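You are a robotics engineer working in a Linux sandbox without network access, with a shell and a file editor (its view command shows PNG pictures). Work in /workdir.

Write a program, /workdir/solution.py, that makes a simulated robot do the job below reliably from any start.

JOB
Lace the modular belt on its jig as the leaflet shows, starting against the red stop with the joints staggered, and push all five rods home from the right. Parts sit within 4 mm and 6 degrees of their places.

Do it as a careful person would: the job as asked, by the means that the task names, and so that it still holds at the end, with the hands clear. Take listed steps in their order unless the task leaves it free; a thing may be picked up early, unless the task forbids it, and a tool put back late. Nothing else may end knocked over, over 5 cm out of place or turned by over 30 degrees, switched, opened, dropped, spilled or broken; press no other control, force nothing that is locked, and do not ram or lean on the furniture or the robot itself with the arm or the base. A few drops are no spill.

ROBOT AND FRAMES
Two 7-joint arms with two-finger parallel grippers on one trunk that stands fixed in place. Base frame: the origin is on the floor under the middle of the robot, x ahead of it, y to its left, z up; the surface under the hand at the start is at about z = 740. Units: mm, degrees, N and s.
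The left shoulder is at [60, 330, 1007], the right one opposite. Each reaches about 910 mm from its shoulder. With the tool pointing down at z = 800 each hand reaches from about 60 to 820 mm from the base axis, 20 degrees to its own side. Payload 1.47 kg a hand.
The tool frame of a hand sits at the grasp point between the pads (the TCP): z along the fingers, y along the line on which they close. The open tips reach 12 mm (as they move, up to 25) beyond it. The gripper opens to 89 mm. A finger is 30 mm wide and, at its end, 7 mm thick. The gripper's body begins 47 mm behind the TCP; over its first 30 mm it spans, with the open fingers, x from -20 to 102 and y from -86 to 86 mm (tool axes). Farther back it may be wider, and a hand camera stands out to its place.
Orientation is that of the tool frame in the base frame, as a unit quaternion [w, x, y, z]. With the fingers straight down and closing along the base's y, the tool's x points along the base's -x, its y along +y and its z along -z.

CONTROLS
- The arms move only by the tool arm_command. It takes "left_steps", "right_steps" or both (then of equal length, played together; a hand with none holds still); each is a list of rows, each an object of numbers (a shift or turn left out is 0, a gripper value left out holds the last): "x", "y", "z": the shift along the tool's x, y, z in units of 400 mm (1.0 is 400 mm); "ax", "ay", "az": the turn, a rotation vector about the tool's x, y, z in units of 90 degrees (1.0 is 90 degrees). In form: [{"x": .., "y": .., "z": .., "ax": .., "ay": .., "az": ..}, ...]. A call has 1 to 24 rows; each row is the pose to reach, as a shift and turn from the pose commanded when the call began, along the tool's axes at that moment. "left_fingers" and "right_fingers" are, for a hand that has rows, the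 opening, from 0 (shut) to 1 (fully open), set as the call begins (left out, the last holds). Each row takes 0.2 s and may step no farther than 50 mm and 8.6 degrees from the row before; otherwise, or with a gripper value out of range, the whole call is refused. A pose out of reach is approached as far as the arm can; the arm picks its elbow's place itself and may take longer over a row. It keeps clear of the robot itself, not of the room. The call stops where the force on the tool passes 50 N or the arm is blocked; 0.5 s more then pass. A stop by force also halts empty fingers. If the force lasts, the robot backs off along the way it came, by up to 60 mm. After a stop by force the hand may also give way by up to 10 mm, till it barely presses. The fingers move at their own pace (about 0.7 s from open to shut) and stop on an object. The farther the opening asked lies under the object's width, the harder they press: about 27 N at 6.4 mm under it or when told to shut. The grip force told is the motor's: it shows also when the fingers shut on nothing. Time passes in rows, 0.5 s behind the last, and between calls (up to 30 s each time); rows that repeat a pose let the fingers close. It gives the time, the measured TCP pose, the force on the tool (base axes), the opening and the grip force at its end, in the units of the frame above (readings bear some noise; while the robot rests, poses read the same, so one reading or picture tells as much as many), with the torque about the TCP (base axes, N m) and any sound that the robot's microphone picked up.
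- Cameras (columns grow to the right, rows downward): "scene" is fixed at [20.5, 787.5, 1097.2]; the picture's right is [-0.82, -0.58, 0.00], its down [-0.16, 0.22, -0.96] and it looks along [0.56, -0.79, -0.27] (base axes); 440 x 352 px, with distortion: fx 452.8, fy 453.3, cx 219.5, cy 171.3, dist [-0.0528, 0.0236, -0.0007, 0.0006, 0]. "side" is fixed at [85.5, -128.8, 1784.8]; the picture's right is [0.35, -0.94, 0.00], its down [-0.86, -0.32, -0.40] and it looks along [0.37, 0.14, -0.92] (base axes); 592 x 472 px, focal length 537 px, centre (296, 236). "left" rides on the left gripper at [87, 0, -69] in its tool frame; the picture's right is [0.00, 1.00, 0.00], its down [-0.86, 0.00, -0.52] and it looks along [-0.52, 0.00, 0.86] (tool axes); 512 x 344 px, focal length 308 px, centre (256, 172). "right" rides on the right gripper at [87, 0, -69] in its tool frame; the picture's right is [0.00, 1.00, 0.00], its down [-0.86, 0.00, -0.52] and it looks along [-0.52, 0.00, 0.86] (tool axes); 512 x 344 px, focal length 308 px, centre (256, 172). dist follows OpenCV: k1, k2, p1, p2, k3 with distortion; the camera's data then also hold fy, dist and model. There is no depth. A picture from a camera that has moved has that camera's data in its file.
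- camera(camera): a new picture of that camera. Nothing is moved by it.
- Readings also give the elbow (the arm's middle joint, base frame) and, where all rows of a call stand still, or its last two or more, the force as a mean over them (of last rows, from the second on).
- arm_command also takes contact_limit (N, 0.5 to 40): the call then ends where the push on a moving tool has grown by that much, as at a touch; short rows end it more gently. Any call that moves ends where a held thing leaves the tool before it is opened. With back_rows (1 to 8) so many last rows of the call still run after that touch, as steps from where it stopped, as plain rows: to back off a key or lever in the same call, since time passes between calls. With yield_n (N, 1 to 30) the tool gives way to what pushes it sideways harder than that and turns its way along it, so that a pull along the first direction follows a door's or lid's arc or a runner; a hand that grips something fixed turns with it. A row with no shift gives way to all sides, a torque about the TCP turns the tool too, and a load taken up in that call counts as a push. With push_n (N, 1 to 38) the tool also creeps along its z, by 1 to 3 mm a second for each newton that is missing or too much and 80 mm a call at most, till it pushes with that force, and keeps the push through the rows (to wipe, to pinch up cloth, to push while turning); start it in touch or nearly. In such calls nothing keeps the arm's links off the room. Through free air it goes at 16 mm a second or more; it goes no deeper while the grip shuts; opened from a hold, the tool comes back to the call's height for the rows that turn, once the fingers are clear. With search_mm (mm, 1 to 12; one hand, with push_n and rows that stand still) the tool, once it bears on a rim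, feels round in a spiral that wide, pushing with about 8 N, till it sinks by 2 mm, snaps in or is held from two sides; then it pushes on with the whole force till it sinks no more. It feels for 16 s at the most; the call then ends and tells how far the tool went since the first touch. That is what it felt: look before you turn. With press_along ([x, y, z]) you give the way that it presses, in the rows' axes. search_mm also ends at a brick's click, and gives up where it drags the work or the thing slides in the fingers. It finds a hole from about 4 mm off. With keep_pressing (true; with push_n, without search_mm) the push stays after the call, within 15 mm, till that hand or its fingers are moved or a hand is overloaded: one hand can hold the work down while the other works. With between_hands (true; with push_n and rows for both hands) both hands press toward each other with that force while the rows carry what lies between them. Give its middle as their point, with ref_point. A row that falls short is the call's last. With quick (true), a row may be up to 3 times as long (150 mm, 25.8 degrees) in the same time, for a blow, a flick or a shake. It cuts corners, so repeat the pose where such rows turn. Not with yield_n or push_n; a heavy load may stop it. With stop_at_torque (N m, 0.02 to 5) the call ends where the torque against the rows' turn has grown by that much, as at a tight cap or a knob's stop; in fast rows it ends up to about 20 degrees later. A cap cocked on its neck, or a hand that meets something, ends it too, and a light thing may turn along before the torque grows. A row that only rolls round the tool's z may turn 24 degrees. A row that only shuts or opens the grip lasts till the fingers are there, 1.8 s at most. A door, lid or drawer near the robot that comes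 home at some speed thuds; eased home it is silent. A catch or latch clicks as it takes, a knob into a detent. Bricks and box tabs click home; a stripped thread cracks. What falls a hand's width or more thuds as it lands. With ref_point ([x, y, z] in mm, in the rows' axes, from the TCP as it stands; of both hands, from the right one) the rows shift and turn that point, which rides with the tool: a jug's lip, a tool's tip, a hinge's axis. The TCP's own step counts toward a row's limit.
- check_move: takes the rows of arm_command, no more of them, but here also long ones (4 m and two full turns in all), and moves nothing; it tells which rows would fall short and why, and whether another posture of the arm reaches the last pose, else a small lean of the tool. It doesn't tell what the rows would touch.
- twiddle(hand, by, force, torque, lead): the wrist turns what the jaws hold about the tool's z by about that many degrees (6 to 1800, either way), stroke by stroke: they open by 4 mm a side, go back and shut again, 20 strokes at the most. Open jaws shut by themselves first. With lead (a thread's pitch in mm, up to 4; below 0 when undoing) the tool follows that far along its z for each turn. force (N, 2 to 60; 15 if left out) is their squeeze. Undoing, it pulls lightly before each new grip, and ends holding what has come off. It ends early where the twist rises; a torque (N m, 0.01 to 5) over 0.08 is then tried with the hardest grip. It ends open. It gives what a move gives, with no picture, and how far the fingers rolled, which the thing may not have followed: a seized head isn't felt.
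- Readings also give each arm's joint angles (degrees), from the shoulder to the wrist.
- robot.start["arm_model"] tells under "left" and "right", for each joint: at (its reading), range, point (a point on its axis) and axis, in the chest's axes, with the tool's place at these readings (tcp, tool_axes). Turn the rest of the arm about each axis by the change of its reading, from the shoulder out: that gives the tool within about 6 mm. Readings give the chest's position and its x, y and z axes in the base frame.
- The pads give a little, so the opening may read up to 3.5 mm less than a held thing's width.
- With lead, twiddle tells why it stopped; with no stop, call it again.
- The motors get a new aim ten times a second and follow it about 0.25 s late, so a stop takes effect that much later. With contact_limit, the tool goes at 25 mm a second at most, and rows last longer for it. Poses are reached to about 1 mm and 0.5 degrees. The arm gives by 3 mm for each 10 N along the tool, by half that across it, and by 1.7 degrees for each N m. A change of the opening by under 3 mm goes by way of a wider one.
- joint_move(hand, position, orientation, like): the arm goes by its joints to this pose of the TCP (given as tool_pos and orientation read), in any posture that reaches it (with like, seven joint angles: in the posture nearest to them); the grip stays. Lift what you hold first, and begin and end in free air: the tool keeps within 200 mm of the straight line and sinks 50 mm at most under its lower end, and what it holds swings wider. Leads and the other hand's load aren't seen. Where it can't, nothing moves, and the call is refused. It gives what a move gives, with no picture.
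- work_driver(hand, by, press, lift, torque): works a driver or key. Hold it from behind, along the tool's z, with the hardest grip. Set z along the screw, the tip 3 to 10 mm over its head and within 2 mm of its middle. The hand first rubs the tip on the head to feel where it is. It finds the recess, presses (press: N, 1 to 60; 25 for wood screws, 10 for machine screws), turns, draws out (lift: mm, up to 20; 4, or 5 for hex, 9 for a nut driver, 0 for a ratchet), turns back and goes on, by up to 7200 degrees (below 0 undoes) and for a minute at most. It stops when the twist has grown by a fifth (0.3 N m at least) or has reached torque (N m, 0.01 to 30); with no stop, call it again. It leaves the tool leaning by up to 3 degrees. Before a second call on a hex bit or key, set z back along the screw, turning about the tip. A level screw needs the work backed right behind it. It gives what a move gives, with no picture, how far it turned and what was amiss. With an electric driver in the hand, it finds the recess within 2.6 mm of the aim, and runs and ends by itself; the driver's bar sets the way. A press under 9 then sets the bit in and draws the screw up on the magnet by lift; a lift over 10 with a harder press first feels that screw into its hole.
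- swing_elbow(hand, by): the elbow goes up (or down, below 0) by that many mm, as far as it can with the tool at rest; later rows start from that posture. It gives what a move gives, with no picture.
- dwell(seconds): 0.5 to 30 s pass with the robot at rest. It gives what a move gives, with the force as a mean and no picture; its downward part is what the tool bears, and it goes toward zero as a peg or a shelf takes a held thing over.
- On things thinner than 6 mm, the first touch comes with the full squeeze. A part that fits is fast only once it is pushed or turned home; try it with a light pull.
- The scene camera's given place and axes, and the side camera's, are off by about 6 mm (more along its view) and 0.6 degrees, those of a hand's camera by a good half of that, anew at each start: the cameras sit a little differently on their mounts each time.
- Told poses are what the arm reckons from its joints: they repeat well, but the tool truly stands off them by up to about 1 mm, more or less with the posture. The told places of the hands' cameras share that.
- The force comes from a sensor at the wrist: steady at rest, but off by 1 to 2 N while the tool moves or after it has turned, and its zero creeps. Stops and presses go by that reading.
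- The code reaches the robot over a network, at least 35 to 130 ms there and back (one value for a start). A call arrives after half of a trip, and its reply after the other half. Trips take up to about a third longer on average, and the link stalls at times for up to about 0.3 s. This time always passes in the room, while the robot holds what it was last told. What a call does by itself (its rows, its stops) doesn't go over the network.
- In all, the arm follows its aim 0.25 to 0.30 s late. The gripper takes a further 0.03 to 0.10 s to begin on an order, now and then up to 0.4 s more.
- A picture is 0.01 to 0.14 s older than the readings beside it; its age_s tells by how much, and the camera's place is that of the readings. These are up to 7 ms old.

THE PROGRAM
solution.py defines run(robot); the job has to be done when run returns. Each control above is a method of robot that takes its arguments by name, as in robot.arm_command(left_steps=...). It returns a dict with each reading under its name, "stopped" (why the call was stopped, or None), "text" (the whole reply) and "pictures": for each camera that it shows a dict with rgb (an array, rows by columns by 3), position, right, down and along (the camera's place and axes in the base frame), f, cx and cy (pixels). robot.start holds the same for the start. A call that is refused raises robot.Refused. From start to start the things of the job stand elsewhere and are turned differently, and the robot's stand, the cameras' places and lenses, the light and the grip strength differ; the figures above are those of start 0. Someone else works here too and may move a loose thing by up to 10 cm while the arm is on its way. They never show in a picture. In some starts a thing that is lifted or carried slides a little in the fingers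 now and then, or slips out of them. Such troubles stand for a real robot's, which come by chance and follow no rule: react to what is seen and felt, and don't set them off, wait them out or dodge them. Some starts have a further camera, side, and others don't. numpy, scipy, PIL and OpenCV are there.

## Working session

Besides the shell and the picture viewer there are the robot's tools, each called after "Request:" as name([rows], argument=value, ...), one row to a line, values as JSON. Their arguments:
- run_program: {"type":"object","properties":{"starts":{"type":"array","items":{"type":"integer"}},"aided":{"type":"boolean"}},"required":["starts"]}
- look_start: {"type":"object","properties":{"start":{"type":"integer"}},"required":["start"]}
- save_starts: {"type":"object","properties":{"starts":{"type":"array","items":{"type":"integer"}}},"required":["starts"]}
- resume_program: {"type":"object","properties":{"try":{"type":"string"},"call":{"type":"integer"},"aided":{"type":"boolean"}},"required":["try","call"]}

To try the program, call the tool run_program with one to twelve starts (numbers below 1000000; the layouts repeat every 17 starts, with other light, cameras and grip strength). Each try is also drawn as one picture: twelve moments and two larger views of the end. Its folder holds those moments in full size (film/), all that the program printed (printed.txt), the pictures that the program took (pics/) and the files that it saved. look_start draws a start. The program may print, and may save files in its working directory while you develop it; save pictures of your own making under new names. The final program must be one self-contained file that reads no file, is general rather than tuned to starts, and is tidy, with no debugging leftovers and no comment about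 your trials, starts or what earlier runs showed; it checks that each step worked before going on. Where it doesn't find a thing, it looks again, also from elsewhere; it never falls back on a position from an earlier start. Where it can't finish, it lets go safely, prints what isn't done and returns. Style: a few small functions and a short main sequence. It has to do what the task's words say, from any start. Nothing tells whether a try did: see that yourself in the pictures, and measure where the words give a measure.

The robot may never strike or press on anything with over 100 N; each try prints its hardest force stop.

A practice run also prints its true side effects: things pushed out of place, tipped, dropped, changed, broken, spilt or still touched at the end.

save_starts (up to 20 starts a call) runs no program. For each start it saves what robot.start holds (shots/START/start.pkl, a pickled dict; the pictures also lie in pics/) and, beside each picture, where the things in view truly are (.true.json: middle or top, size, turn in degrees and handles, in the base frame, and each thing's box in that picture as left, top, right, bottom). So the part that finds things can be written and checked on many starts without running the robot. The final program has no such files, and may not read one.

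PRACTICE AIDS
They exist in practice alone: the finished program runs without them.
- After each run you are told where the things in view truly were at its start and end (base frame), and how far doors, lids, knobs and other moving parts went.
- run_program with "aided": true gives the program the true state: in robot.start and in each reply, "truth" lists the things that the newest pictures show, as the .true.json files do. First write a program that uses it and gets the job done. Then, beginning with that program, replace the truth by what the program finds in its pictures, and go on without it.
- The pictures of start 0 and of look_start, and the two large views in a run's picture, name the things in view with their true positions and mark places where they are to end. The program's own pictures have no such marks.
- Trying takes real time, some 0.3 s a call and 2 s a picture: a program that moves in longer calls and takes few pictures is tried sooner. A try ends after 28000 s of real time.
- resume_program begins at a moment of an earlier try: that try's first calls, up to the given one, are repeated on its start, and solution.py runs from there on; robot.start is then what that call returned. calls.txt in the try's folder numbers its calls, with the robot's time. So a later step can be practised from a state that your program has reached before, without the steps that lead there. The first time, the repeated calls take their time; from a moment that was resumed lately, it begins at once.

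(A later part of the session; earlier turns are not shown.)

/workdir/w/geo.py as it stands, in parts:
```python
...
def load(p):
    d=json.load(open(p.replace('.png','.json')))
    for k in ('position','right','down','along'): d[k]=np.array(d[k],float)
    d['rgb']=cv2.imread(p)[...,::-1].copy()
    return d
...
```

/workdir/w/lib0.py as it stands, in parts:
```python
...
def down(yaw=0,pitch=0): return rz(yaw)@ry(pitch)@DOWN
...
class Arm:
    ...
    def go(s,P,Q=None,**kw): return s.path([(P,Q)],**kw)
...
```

View /workdir/w/leaf.png

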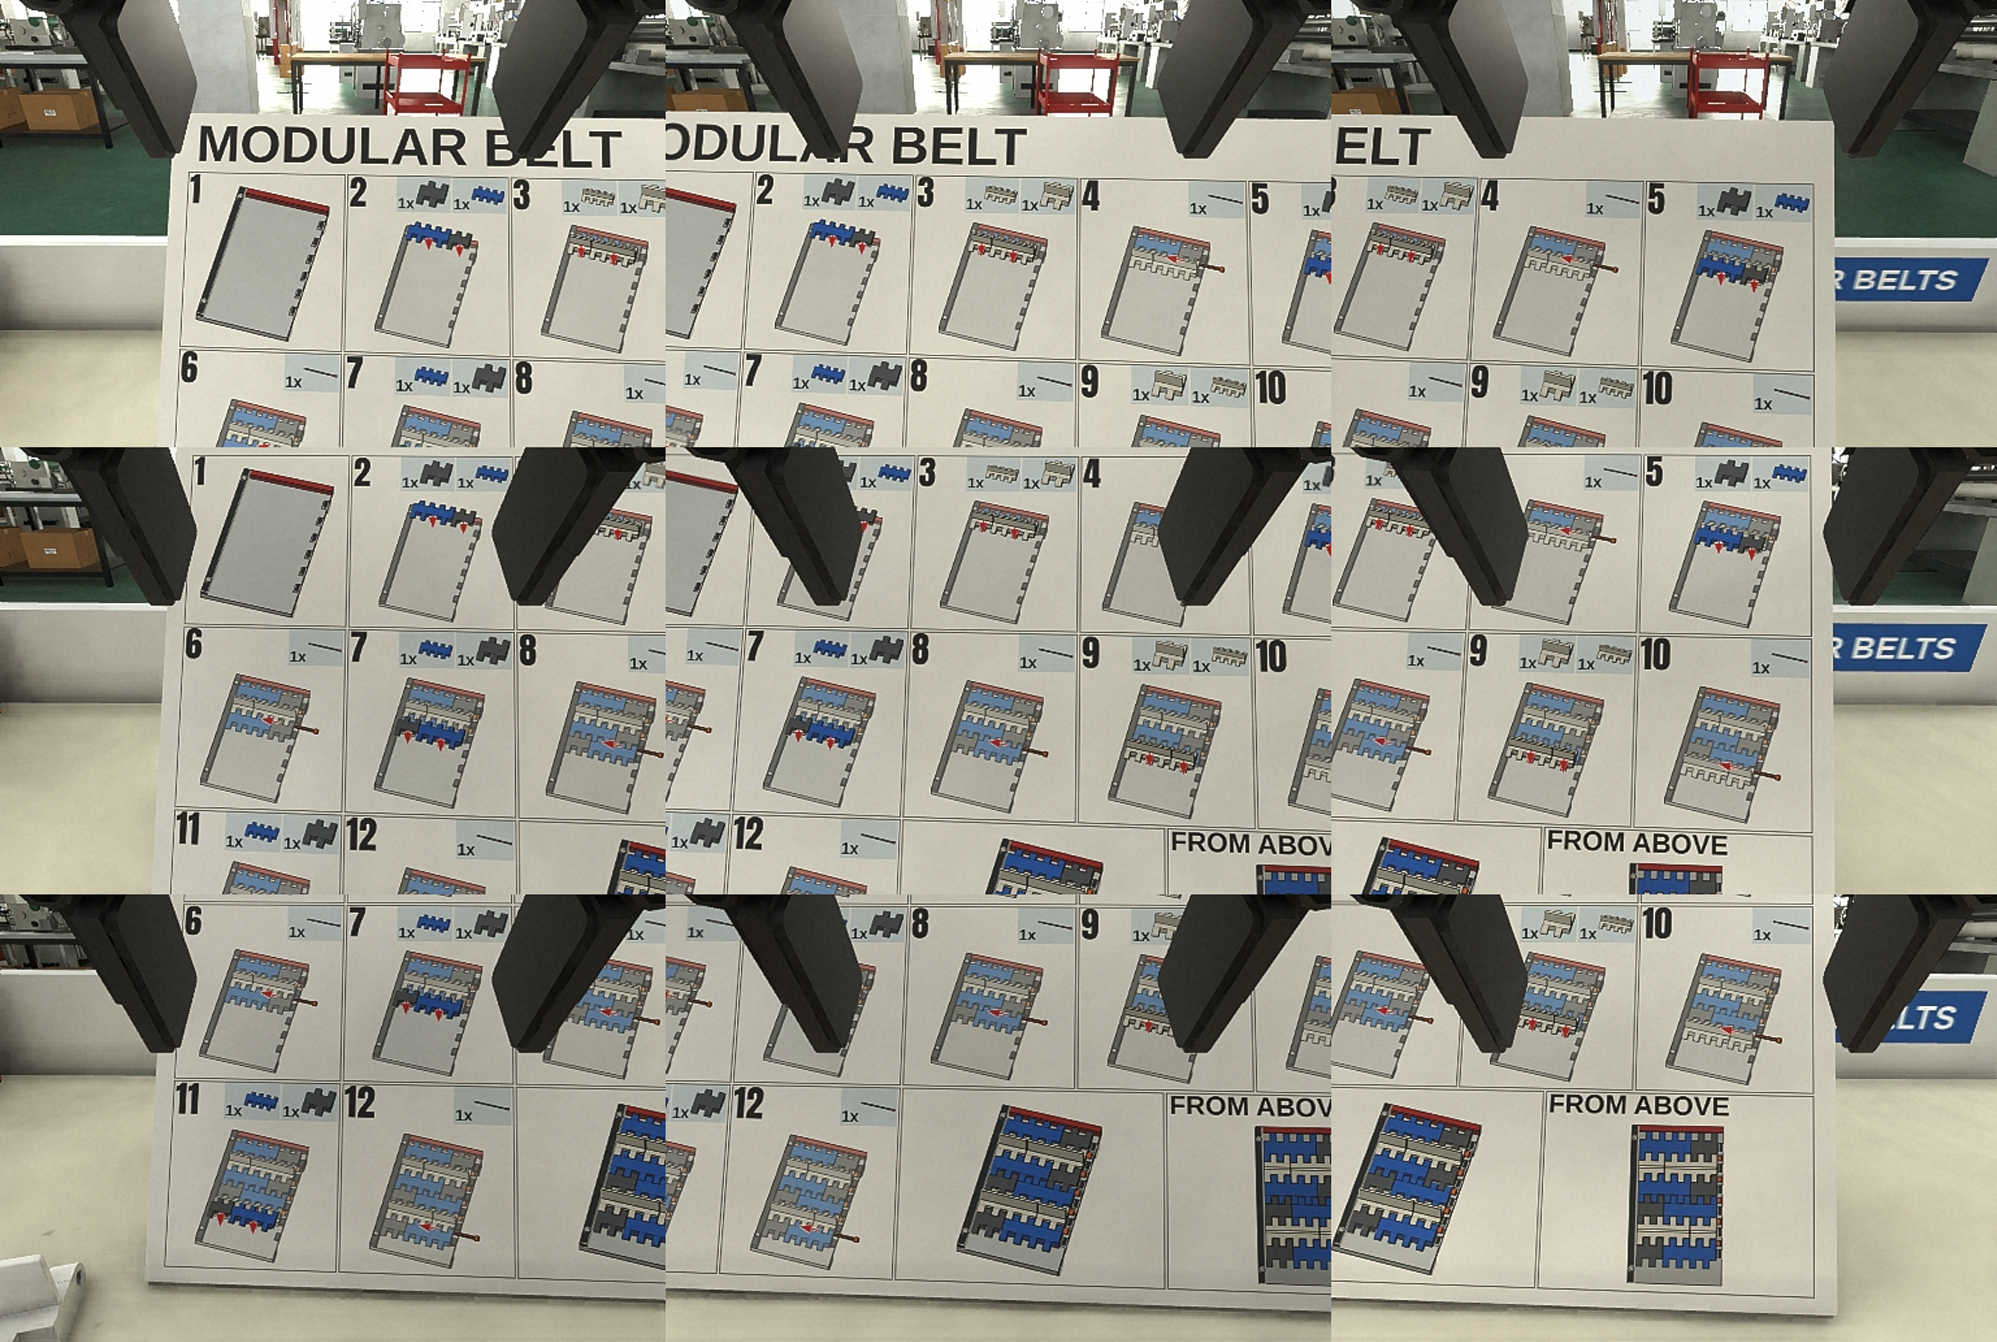

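```bash
cd /workdir/w; cat > mon.py <<'E'
import sys,cv2,glob,numpy as np
# usage: mon.py rundir cols scale n1 n2 ...
d=sys.argv[1];cols=int(sys.argv[2]);sc=float(sys.argv[3]);ims=[]
d=glob.glob(f'/workdir/runs/{d}_*')[0] if not d.startswith('/') else d
for n in sys.argv[4:]:
    for f in sorted(glob.glob(f'{d}/pics/{int(n):03d}_*.png')):
        im=cv2.resize(cv2.imread(f),(int(512*sc),int(344*sc)),interpolation=cv2.INTER_CUBIC)
        cv2.putText(im,f.split('/')[-1][:-4],(5,18),0,0.6,(0,0,255),1);ims.append(im)
while len(ims)%cols: ims.append(ims[0]*0)
cv2.imwrite('/workdir/w/m.png',np.vstack([np.hstack(ims[i:i+cols]) for i in range(0,len(ims),cols)]))
E
python3 mon.py 002 2 1.8 27 29 57 59 62 64; python3 -c "
import cv2
im=cv2.imread('../runs/002_start0/pics/018_right.png')[::-1,::-1][150:310,0:330]
cv2.imwrite('z.png',cv2.resize(im,None,fx=5,fy=5,interpolation=cv2.INTER_CUBIC))"
```

```text
(no output)
```

View /workdir/w/m.png

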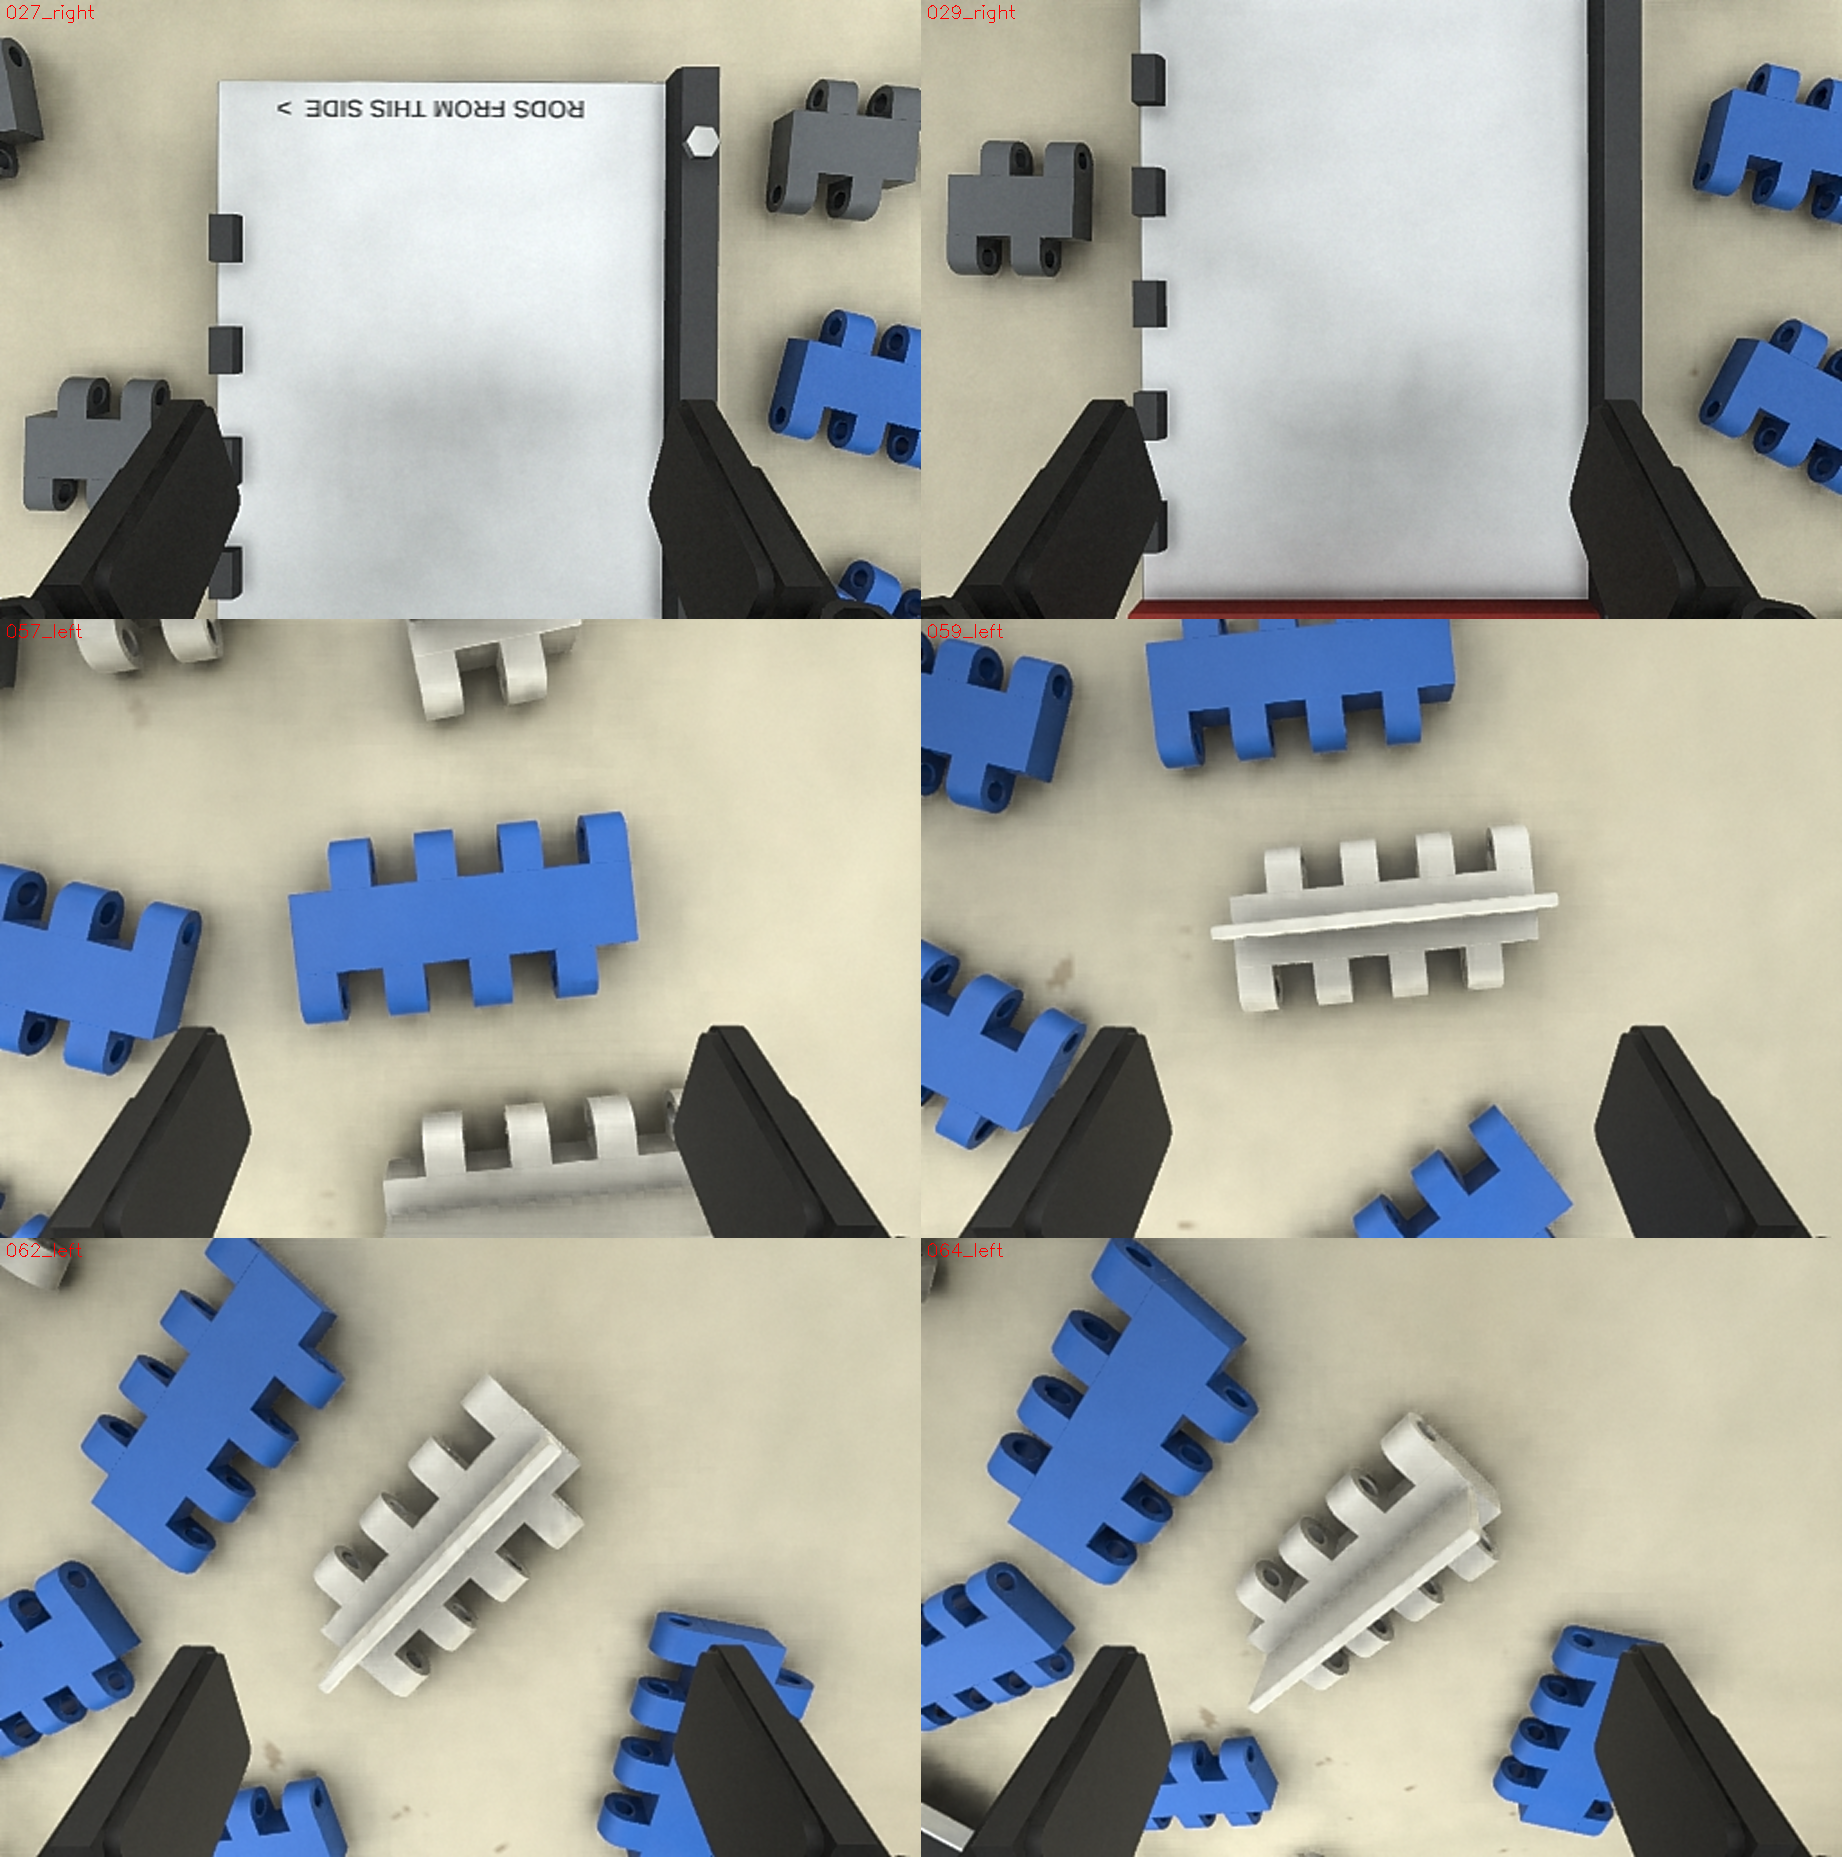

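View /workdir/w/z.png

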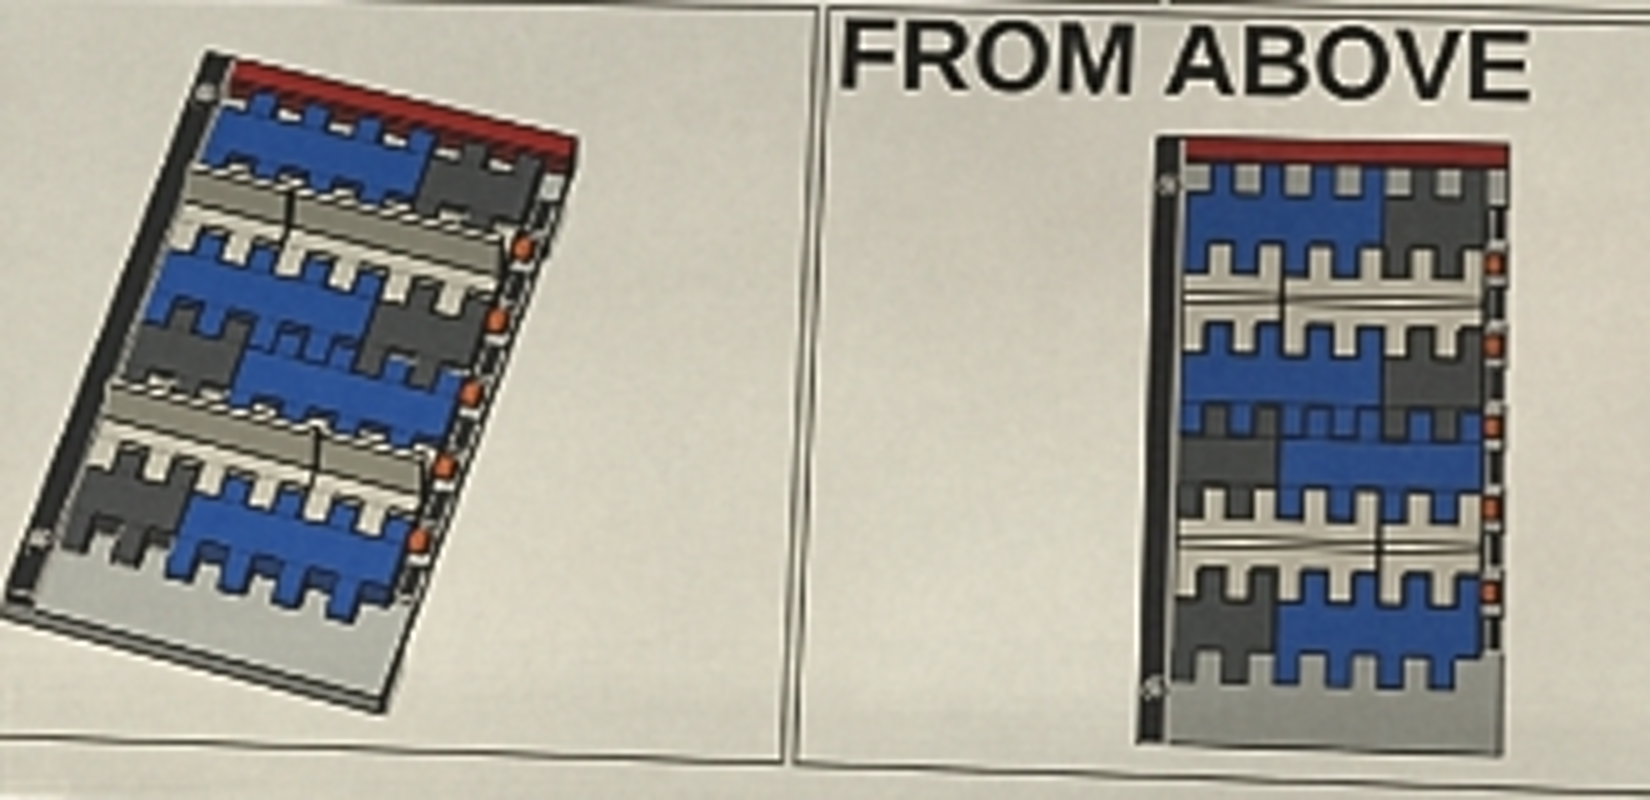

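```bash
cd /workdir; cat w/lib0.py > solution.py; cat >> solution.py <<'E'
import io,contextlib
LOG=[]
def shot(a,tag):
    r=a.robot.camera(camera=a.name)
    LOG.append(dict(tag=tag,hand=a.name,pic=r['pictures'][a.name],r={k:v for k,v in r.items() if k not in('pictures',)},p=a.p,R=a.R,open=a.open,j=a.j))
def run(robot):
  buf=io.StringIO()
  with contextlib.redirect_stdout(buf):
    L=Arm(robot,'left');R=Arm(robot,'right')
    L.go([430,330,1000],down(90))
    R.go([500,-20,930],down(0));shot(R,'jig')
    R.go([520,-20,830],down(0))
    for o in (89,60,30,0):
        R.go([520,-20,830],fingers=o);shot(R,'finger')
    R.go([620,-20,830],down(0),fingers=89);shot(R,'jig')
    R.go([520,-40,900],down(-45));shot(R,'jig')
    R.go([510,-20,900],down(-90));shot(R,'jig')
    R.go([600,-90,820],down(-90));shot(R,'jig')
    R.go([480,-130,820],down(-90));shot(R,'jig')
    R.go([540,-320,850],down(-90));shot(R,'rack')
    R.go([506,-321,795],down(-90));shot(R,'rack')
    R.go([506,-400,795],down(-90));shot(R,'rack')
    R.go([520,-320,830],down(-180));shot(R,'rack')
    R.go([420,-290,800],down(-180));shot(R,'rack')
    R.go([420,-360,800],down(-180));shot(R,'rack')
    R.go([480,-20,900],down(-180));shot(R,'jig')
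    R.go([400,-20,830],down(-180));shot(R,'jig')
    R.go([500,-20,900],down(-225));shot(R,'jig')
    R.go([510,-40,900],down(-270));shot(R,'jig')
    R.go([600,30,830],down(-270));shot(R,'jig')
    R.go([590,-110,830],down(-270,-30));shot(R,'jig')
    R.go([480,-130,835],down(-270,-35));shot(R,'jig')
    R.go([500,-380,840],down(-270,-35));shot(R,'rack')
    R.go([500,-300,900],down(-150))
    R.go([500,-300,900],down(0))
    R.go([470,-320,835],down(0,-35));shot(R,'rack')
    R.go([380,-30,850],down(0,-35));shot(R,'jig')
    R.go([480,-130,860],down(0))
    L.go([480,150,900],down(180))
    L.go([480,100,940],down(270,-50))
    L.go([480,-40,960],down(270,-50));shot(L,'grip')
    R.go([480,-130,860],down(-90));shot(L,'grip')
    for o in (56,0):
        R.go([480,-130,860],fingers=o);shot(L,'grip')
    R.go([480,-300,950],fingers=89)
    L.go([480,200,940],down(270))
    L.go([500,290,820],down(270));shot(L,'mod')
    L.go([480,300,820],down(180));shot(L,'mod')
    L.go([500,300,820],down(90));shot(L,'mod')
    L.go([545,290,825],down(96,-30));shot(L,'mod')
    L.go([465,270,815],down(96,-25));shot(L,'mod')
    L.go([370,220,820],down(90));shot(L,'mod')
    L.go([420,220,950],down(90));shot(L,'mod')
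    L.go([600,220,950],down(90));shot(L,'mod')
    L.go([510,-40,900],down(90));shot(L,'jig')
    L.go([510,-20,900],down(0));shot(L,'jig')
    L.go([490,-20,900],down(170));shot(L,'jig')
  open('moves.txt','w').write(buf.getvalue())
  pickle.dump(LOG,open('log.pkl','wb'))
  print(LOG[0]['r']['text'],LOG[0]['r'].keys())
E
```

```text
(no output)
```

Request:
run_program(starts=[0], aided=true)

```text
start 0: the program ran to its end; ended at 112 s after 91 calls; force stops 0; side effects: none; picture: runs/003_start0/film.png
truly, at the start (base frame, mm): long belt module middle [655.0, 327.0, 747.0], turned -52.0 degrees; short belt module middle [416.0, -411.0, 747.0], turned -97.0 degrees; short flight module middle [378.0, 293.0, 760.0], turned -79.0 degrees; long flight module middle [694.0, 129.0, 760.0], turned -75.0 degrees; long belt module middle [580.0, 159.0, 747.0], turned -118.0 degrees; short belt module middle [497.0, -157.0, 747.0], turned -92.0 degrees; short belt module middle [370.0, -209.0, 747.0], turned -80.0 degrees; long belt module middle [465.0, 286.0, 747.0], turned -84.0 degrees; long flight module middle [545.0, 312.0, 760.0], turned -84.0 degrees; short flight module middle [365.0, 200.0, 760.0], turned -82.0 degrees; short belt module middle [382.0, 128.0, 747.0], turned -95.0 degrees; long belt module middle [477.0, 156.0, 747.0], turned -104.0 degrees; hinge rod middle [466.0, -321.0, 757.0], turned 180.0 degrees; hinge rod middle [506.0, -321.0, 757.0], turned 180.0 degrees; hinge rod middle [546.0, -321.0, 757.0], turned 180.0 degrees; hinge rod middle [586.0, -321.0, 757.0], turned 180.0 degrees
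truly, at the end (base frame, mm): long belt module middle [655.0, 327.0, 747.0], turned -52.0 degrees; short belt module middle [416.0, -411.0, 747.0], turned -97.0 degrees; short flight module middle [378.0, 293.0, 760.0], turned -79.0 degrees; long flight module middle [694.0, 129.0, 760.0], turned -75.0 degrees; long belt module middle [580.0, 159.0, 747.0], turned -118.0 degrees; short belt module middle [497.0, -157.0, 747.0], turned -92.0 degrees; short belt module middle [370.0, -209.0, 747.0], turned -80.0 degrees; long belt module middle [465.0, 286.0, 747.0], turned -84.0 degrees; long flight module middle [545.0, 312.0, 760.0], turned -84.0 degrees; short flight module middle [365.0, 200.0, 760.0], turned -82.0 degrees; short belt module middle [382.0, 128.0, 747.0], turned -95.0 degrees; long belt module middle [477.0, 156.0, 747.0], turned -104.0 degrees; hinge rod middle [466.0, -321.0, 757.0], turned 180.0 degrees; hinge rod middle [506.0, -321.0, 757.0], turned 180.0 degrees; hinge rod middle [546.0, -321.0, 757.0], turned 180.0 degrees; hinge rod middle [586.0, -321.0, 757.0], turned 180.0 degrees
taken dict_keys(['stopped', 'text', 'taken', 'truth'])
```

```bash
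cd /workdir; ls runs runs/003*; cut -c1-150 runs/003*/moves.txt | sed 's/ f \[.*\] o/ o/'
```

```text
runs:
002_start0
003_start0

runs/003_start0:
calls.txt
film
film.png
log.pkl
moves.txt
pics
printed.txt
solution.py
left to [ 430.  330. 1000.] err [-0.5  0.1 -0.3] [-0.08  0.24  0.  ] o 88.8 j [18, -21, -16, 132, -6, 69, -85] t 3.2
right to [500. -20. 930.] err [ 0.4 -1.5 -0.1] [ 0.11 -0.    0.  ] o 88.8 j [-25, 38, 75, 102, -38, 71, -119] t 6.0
right to [520. -20. 830.] err [ 0.4 -0.3  0.8] [ 0.11 -0.   -0.11] o 88.8 j [-18, 47, 64, 104, -48, 62, -116] t 8.2
right to [520. -20. 830.] err [-0.1  0.4  0.5] [ 0.11 -0.   -0.11] o 88.8 j [-18, 47, 64, 104, -48, 62, -116] t 9.1
right to [520. -20. 830.] err [0.  0.3 0.5] [ 0.11 -0.   -0.11] o 60.1 j [-18, 47, 64, 104, -48, 62, -116] t 10.5
right to [520. -20. 830.] err [0.  0.3 0.5] [ 0.11 -0.   -0.11] o 30.0 j [-18, 47, 64, 104, -48, 62, -116] t 12.1
right to [520. -20. 830.] err [0.  0.3 0.5] [ 0.11 -0.   -0.11] o 0.0 j [-18, 47, 64, 104, -48, 62, -116] t 13.3
right to [620. -20. 830.] err [-0.2  0.7  0.1] [0.11 0.23 0.  ] o 88.8 j [-8, 58, 58, 78, -49, 71, -126] t 14.7
right to [520. -40. 900.] err [ 0.1 -1.3  0.3] [-0.15 -0.06 -0.28] o 88.8 j [-22, 35, 65, 104, -35, 65, -79] t 16.7
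right to [510. -20. 900.] err [ 0.2 -0.4  0.5] [-0.16  0.    0.16] o 88.8 j [-13, 29, 56, 104, -28, 62, -37] t 18.7
right to [600. -90. 820.] err [ 0.2 -0.8 -0.4] [-0.08  0.08  0.16] o 88.8 j [-13, 43, 47, 95, -36, 58, -44] t 20.5
right to [ 480. -130.  820.] err [-0.3 -0.7  0.5] [-0.08 -0.24  0.16] o 88.8 j [-31, 22, 58, 128, -28, 44, -44] t 22.1
right to [ 540. -320.  850.] err [ 0.3 -0.1  1. ] [ 0.   -0.16  0.32] o 88.8 j [-56, 21, 60, 123, -24, 48, -72] t 24.1
right to [ 506. -321.  795.] err [0.1 0.1 0.8] [-0.16 -0.    0.16] o 88.8 j [-54, 22, 55, 132, -30, 39, -68] t 25.5
right to [ 506. -400.  795.] err [0.6 0.9 1. ] [ 0.   -0.16  0.4 ] o 88.8 j [-62, 22, 53, 131, -29, 39, -78] t 26.7
right to [ 520. -320.  830.] err [ 0.4 -0.3  0.6] [ 0.11 -0.   -0.23] o 88.8 j [-41, 14, 43, 129, -14, 42, 11] t 29.9
right to [ 420. -290.  800.] err [-0.1 -0.2  0.5] [ 0.11 -0.11 -0.  ] o 88.8 j [-41, -3, 48, 151, 4, 31, 3] t 31.3
right to [ 420. -360.  800.] err [ 0.3 -0.3  0.5] [ 0.34  0.   -0.  ] o 88.8 j [-45, -2, 41, 151, 4, 31, -8] t 32.6
right to [480. -20. 900.] err [0.  0.2 0.4] [ 0.11  0.11 -0.  ] o 88.8 j [-13, 22, 55, 110, -21, 58, 51] t 35.3
right to [400. -20. 830.] err [ 0.  -0.4  0. ] [ 0.23  0.   -0.11] o 88.8 j [-14, 18, 58, 129, -22, 43, 59] t 36.8
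right to [500. -20. 900.] err [-0.4  0.1  0.8] [-0.04 -0.11 -0.18] o 88.8 j [-4, 22, 45, 107, -18, 58, 93] t 38.8
right to [510. -40. 900.] err [0.3 0.  0.6] [-0.08  0.08  0.16] o 88.8 j [-1, 20, 38, 107, -14, 58, 133] t 40.8
right to [600.  30. 830.] err [0.5 0.2 1.9] [-0.16 -0.    0.16] o 88.8 j [14, 47, 30, 76, -24, 63, 136] t 43.2
right to [ 590. -110.  830.] err [0.1 2.  0.2] [-0.    0.16  0.04] o 88.8 j [-33, 40, 53, 112, -3, 36, 103] t 45.6
right to [ 480. -130.  835.] err [ 0.3 -0.2  0.2] [-0.1  -0.07  0.23] o 88.8 j [-60, 32, 75, 138, 7, 26, 94] t 47.8
right to [ 500. -380.  840.] err [0.7 0.5 0.8] [-0.03 -0.15  0.21] o 88.8 j [-86, 37, 70, 125, -1, 52, 74] t 50.0
right to [ 500. -300.  900.] err [ 0.5 -0.7  0.2] [-0.06  0.22  0.13] o 88.8 j [-82, 38, 95, 126, -42, 65, 6] t 54.0
right to [ 500. -300.  900.] err [ 0.5 -0.2  0.7] [ 0.23 -0.11  0.23] o 88.8 j [-76, 66, 102, 124, -64, 86, -131] t 58.5
right to [ 470. -320.  835.] err [0.5 0.  0.7] [ 0.04 -0.02  0.25] o 88.8 j [-104, 75, 93, 158, -114, 59, -114] t 60.1
right to [380. -30. 850.] err [ 0.3 -1.6 -0.5] [ 0.11 -0.02  0.03] o 88.8 j [-37, 62, 98, 146, -101, 84, -66] t 63.3
right to [ 480. -130.  860.] err [-0.4 -0.2  0.3] [-0.11 -0.11  0.11] o 88.8 j [-49, 74, 98, 121, -72, 88, -108] t 65.9
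left to [480. 150. 900.] err [ 0.6 -0.6  0.3] [-0.34  0.11  0.34] o 88.8 j [19, 2, 4, 126, 0, 52, 23] t 69.0
left to [480. 100. 940.] err [0.6 0.2 0.2] [ 0.31 -0.11  0.14] o 88.8 j [11, 0, -1, 132, 63, 58, 60] t 72.2
left to [480. -40. 960.] err [-0.1 -0.3  0.7] [ 0.06 -0.14 -0.11] o 88.8 j [21, 6, 9, 123, 68, 45, 71] t 73.7
right to [ 480. -130.  860.] err [0.7 0.3 0. ] [-0.16 -0.    0.16] o 88.8 j [-50, 65, 94, 121, -66, 80, -20] t 76.9
right to [ 480. -130.  860.] err [-0.3 -0.6  0.1] [-0.16 -0.    0.16] o 56.0 j [-50, 65, 94, 121, -66, 80, -20] t 78.4
right to [ 480. -130.  860.] err [-0.3 -0.6  0.1] [-0.16 -0.    0.16] o 0.0 j [-50, 65, 94, 121, -66, 80, -20] t 79.8
right to [ 480. -300.  950.] err [-0.3 -0.4  0.9] [ 0.08 -0.24  0.32] o 88.8 j [-78, 67, 111, 123, -60, 93, -40] t 81.6
left to [480. 200. 940.] err [0.5 0.4 0.9] [-0.    0.    0.32] o 88.8 j [14, -4, 3, 126, 0, 58, 107] t 83.8
left to [500. 290. 820.] err [ 0.4 -0.1  0.7] [-0.08  0.08  0.16] o 88.8 j [8, 8, -2, 134, 1, 38, 95] t 85.3
left to [480. 300. 820.] err [-0.4 -0.2  0.8] [-0.    0.   -0.34] o 88.8 j [1, 5, 3, 138, 0, 37, 4] t 88.5
left to [500. 300. 820.] err [ 0.4  0.  -0.2] [-0.    0.   -0.16] o 88.8 j [-5, 8, 9, 134, -2, 38, -85] t 91.7
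left to [545. 290. 825.] err [0.1 0.4 0.3] [-0.03 -0.07  0.19] o 88.8 j [12, 23, 5, 113, -34, 61, -46] t 93.3
left to [465. 270. 815.] err [-0.3  0.2 -0.2] [ 0.05 -0.19  0.11] o 88.8 j [11, 11, 7, 132, -31, 53, -43] t 94.7
left to [370. 220. 820.] err [-0.1  0.2  0.6] [ 0.08 -0.24 -0.08] o 88.8 j [12, -12, 7, 157, 2, 34, -72] t 96.3
left to [420. 220. 950.] err [0.5 0.  0.8] [-0.   -0.16  0.  ] o 88.8 j [12, -17, 5, 137, 2, 60, -74] t 97.9
left to [600. 220. 950.] err [ 0.   1.  -0.3] [ 0. -0.  0.] o 88.8 j [9, 16, 3, 99, -1, 64, -78] t 99.9
left to [510. -40. 900.] err [0.8 0.4 0.7] [ 0.08 -0.24  0.  ] o 88.8 j [31, 25, 10, 95, -5, 60, -48] t 102.9
left to [510. -20. 900.] err [ 0.2 -0.2 -0.1] [ 0.   -0.23  0.11] o 88.8 j [17, 24, 24, 98, -12, 60, -134] t 106.9
left to [490. -20. 900.] err [0.6 0.3 0.1] [-0.01 -0.11  0.36] o 88.8 j [40, 20, -1, 103, 0, 58, 29] t 112.1
```

```bash
cd /workdir/w; cat > lm.py <<'E'
import sys,cv2,glob,pickle,numpy as np
d=glob.glob(f'/workdir/runs/{sys.argv[1]}_*')[0];cols=int(sys.argv[2]);sc=float(sys.argv[3]);ims=[]
LOG=pickle.load(open(d+'/log.pkl','rb'))
ns=[int(a) for a in sys.argv[4:]] or range(len(LOG))
for n in ns:
    im=cv2.resize(LOG[n]['pic']['rgb'][...,::-1],(int(512*sc),int(344*sc)),interpolation=cv2.INTER_CUBIC if sc>1 else cv2.INTER_AREA)
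    cv2.putText(im,f"{n} {LOG[n]['tag']}",(5,18),0,0.6,(0,0,255),1);ims.append(im)
while len(ims)%cols: ims.append(ims[0]*0)
cv2.imwrite('/workdir/w/m.png',np.vstack([np.hstack(ims[i:i+cols]) for i in range(0,len(ims),cols)]))
E
python3 lm.py 003 6 0.6
```

```text
(no output)
```

View /workdir/w/m.png

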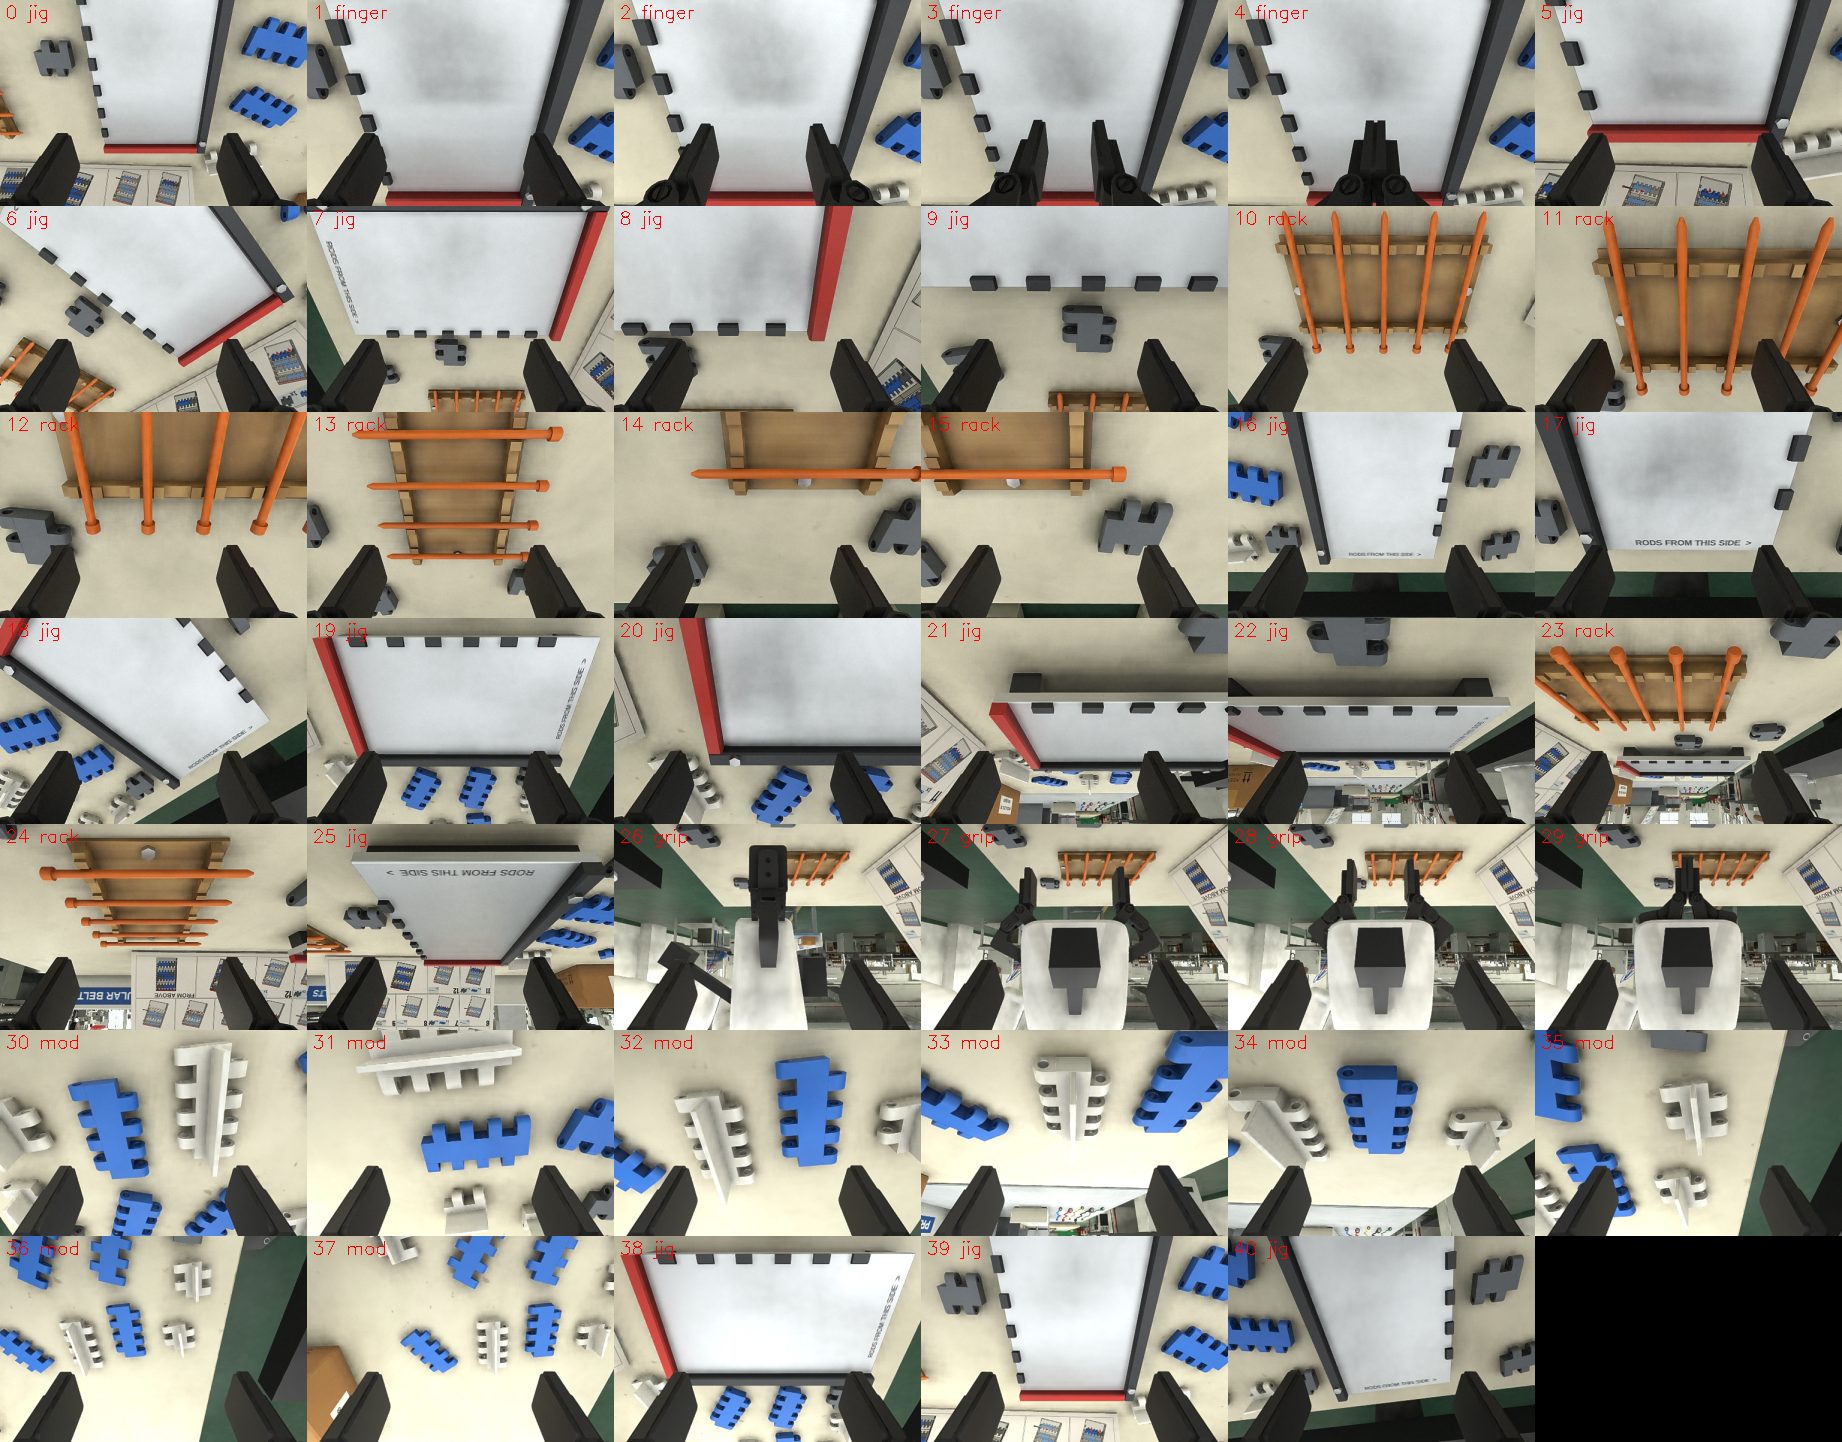

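```bash
cd /workdir/w; cat > crop.py <<'E'
import sys,cv2,glob,pickle,numpy as np
d=glob.glob(f'/workdir/runs/{sys.argv[1]}_*')[0];cols=int(sys.argv[2]);W,H,S=map(int,sys.argv[3].split(','));ims=[]
LOG=pickle.load(open(d+'/log.pkl','rb'))
for a in sys.argv[4:]:
    n,x,y=map(int,a.split(','))
    im=cv2.resize(LOG[n]['pic']['rgb'][y:y+H,x:x+W,::-1],None,fx=S,fy=S,interpolation=cv2.INTER_CUBIC)
    im=(255*(im/255.)**0.75).astype(np.uint8)
    cv2.putText(im,a,(5,18),0,0.6,(0,0,255),1);ims.append(im)
while len(ims)%cols: ims.append(ims[0]*0)
cv2.imwrite('/workdir/w/m.png',np.vstack([np.hstack(ims[i:i+cols]) for i in range(0,len(ims),cols)]))
E
python3 crop.py 003 3 200,160,3 4,140,184 28,160,40 29,160,40 34,150,45 33,150,30 21,100,60 24,50,10 24,260,10 26,160,20
```

```text
(no output)
```

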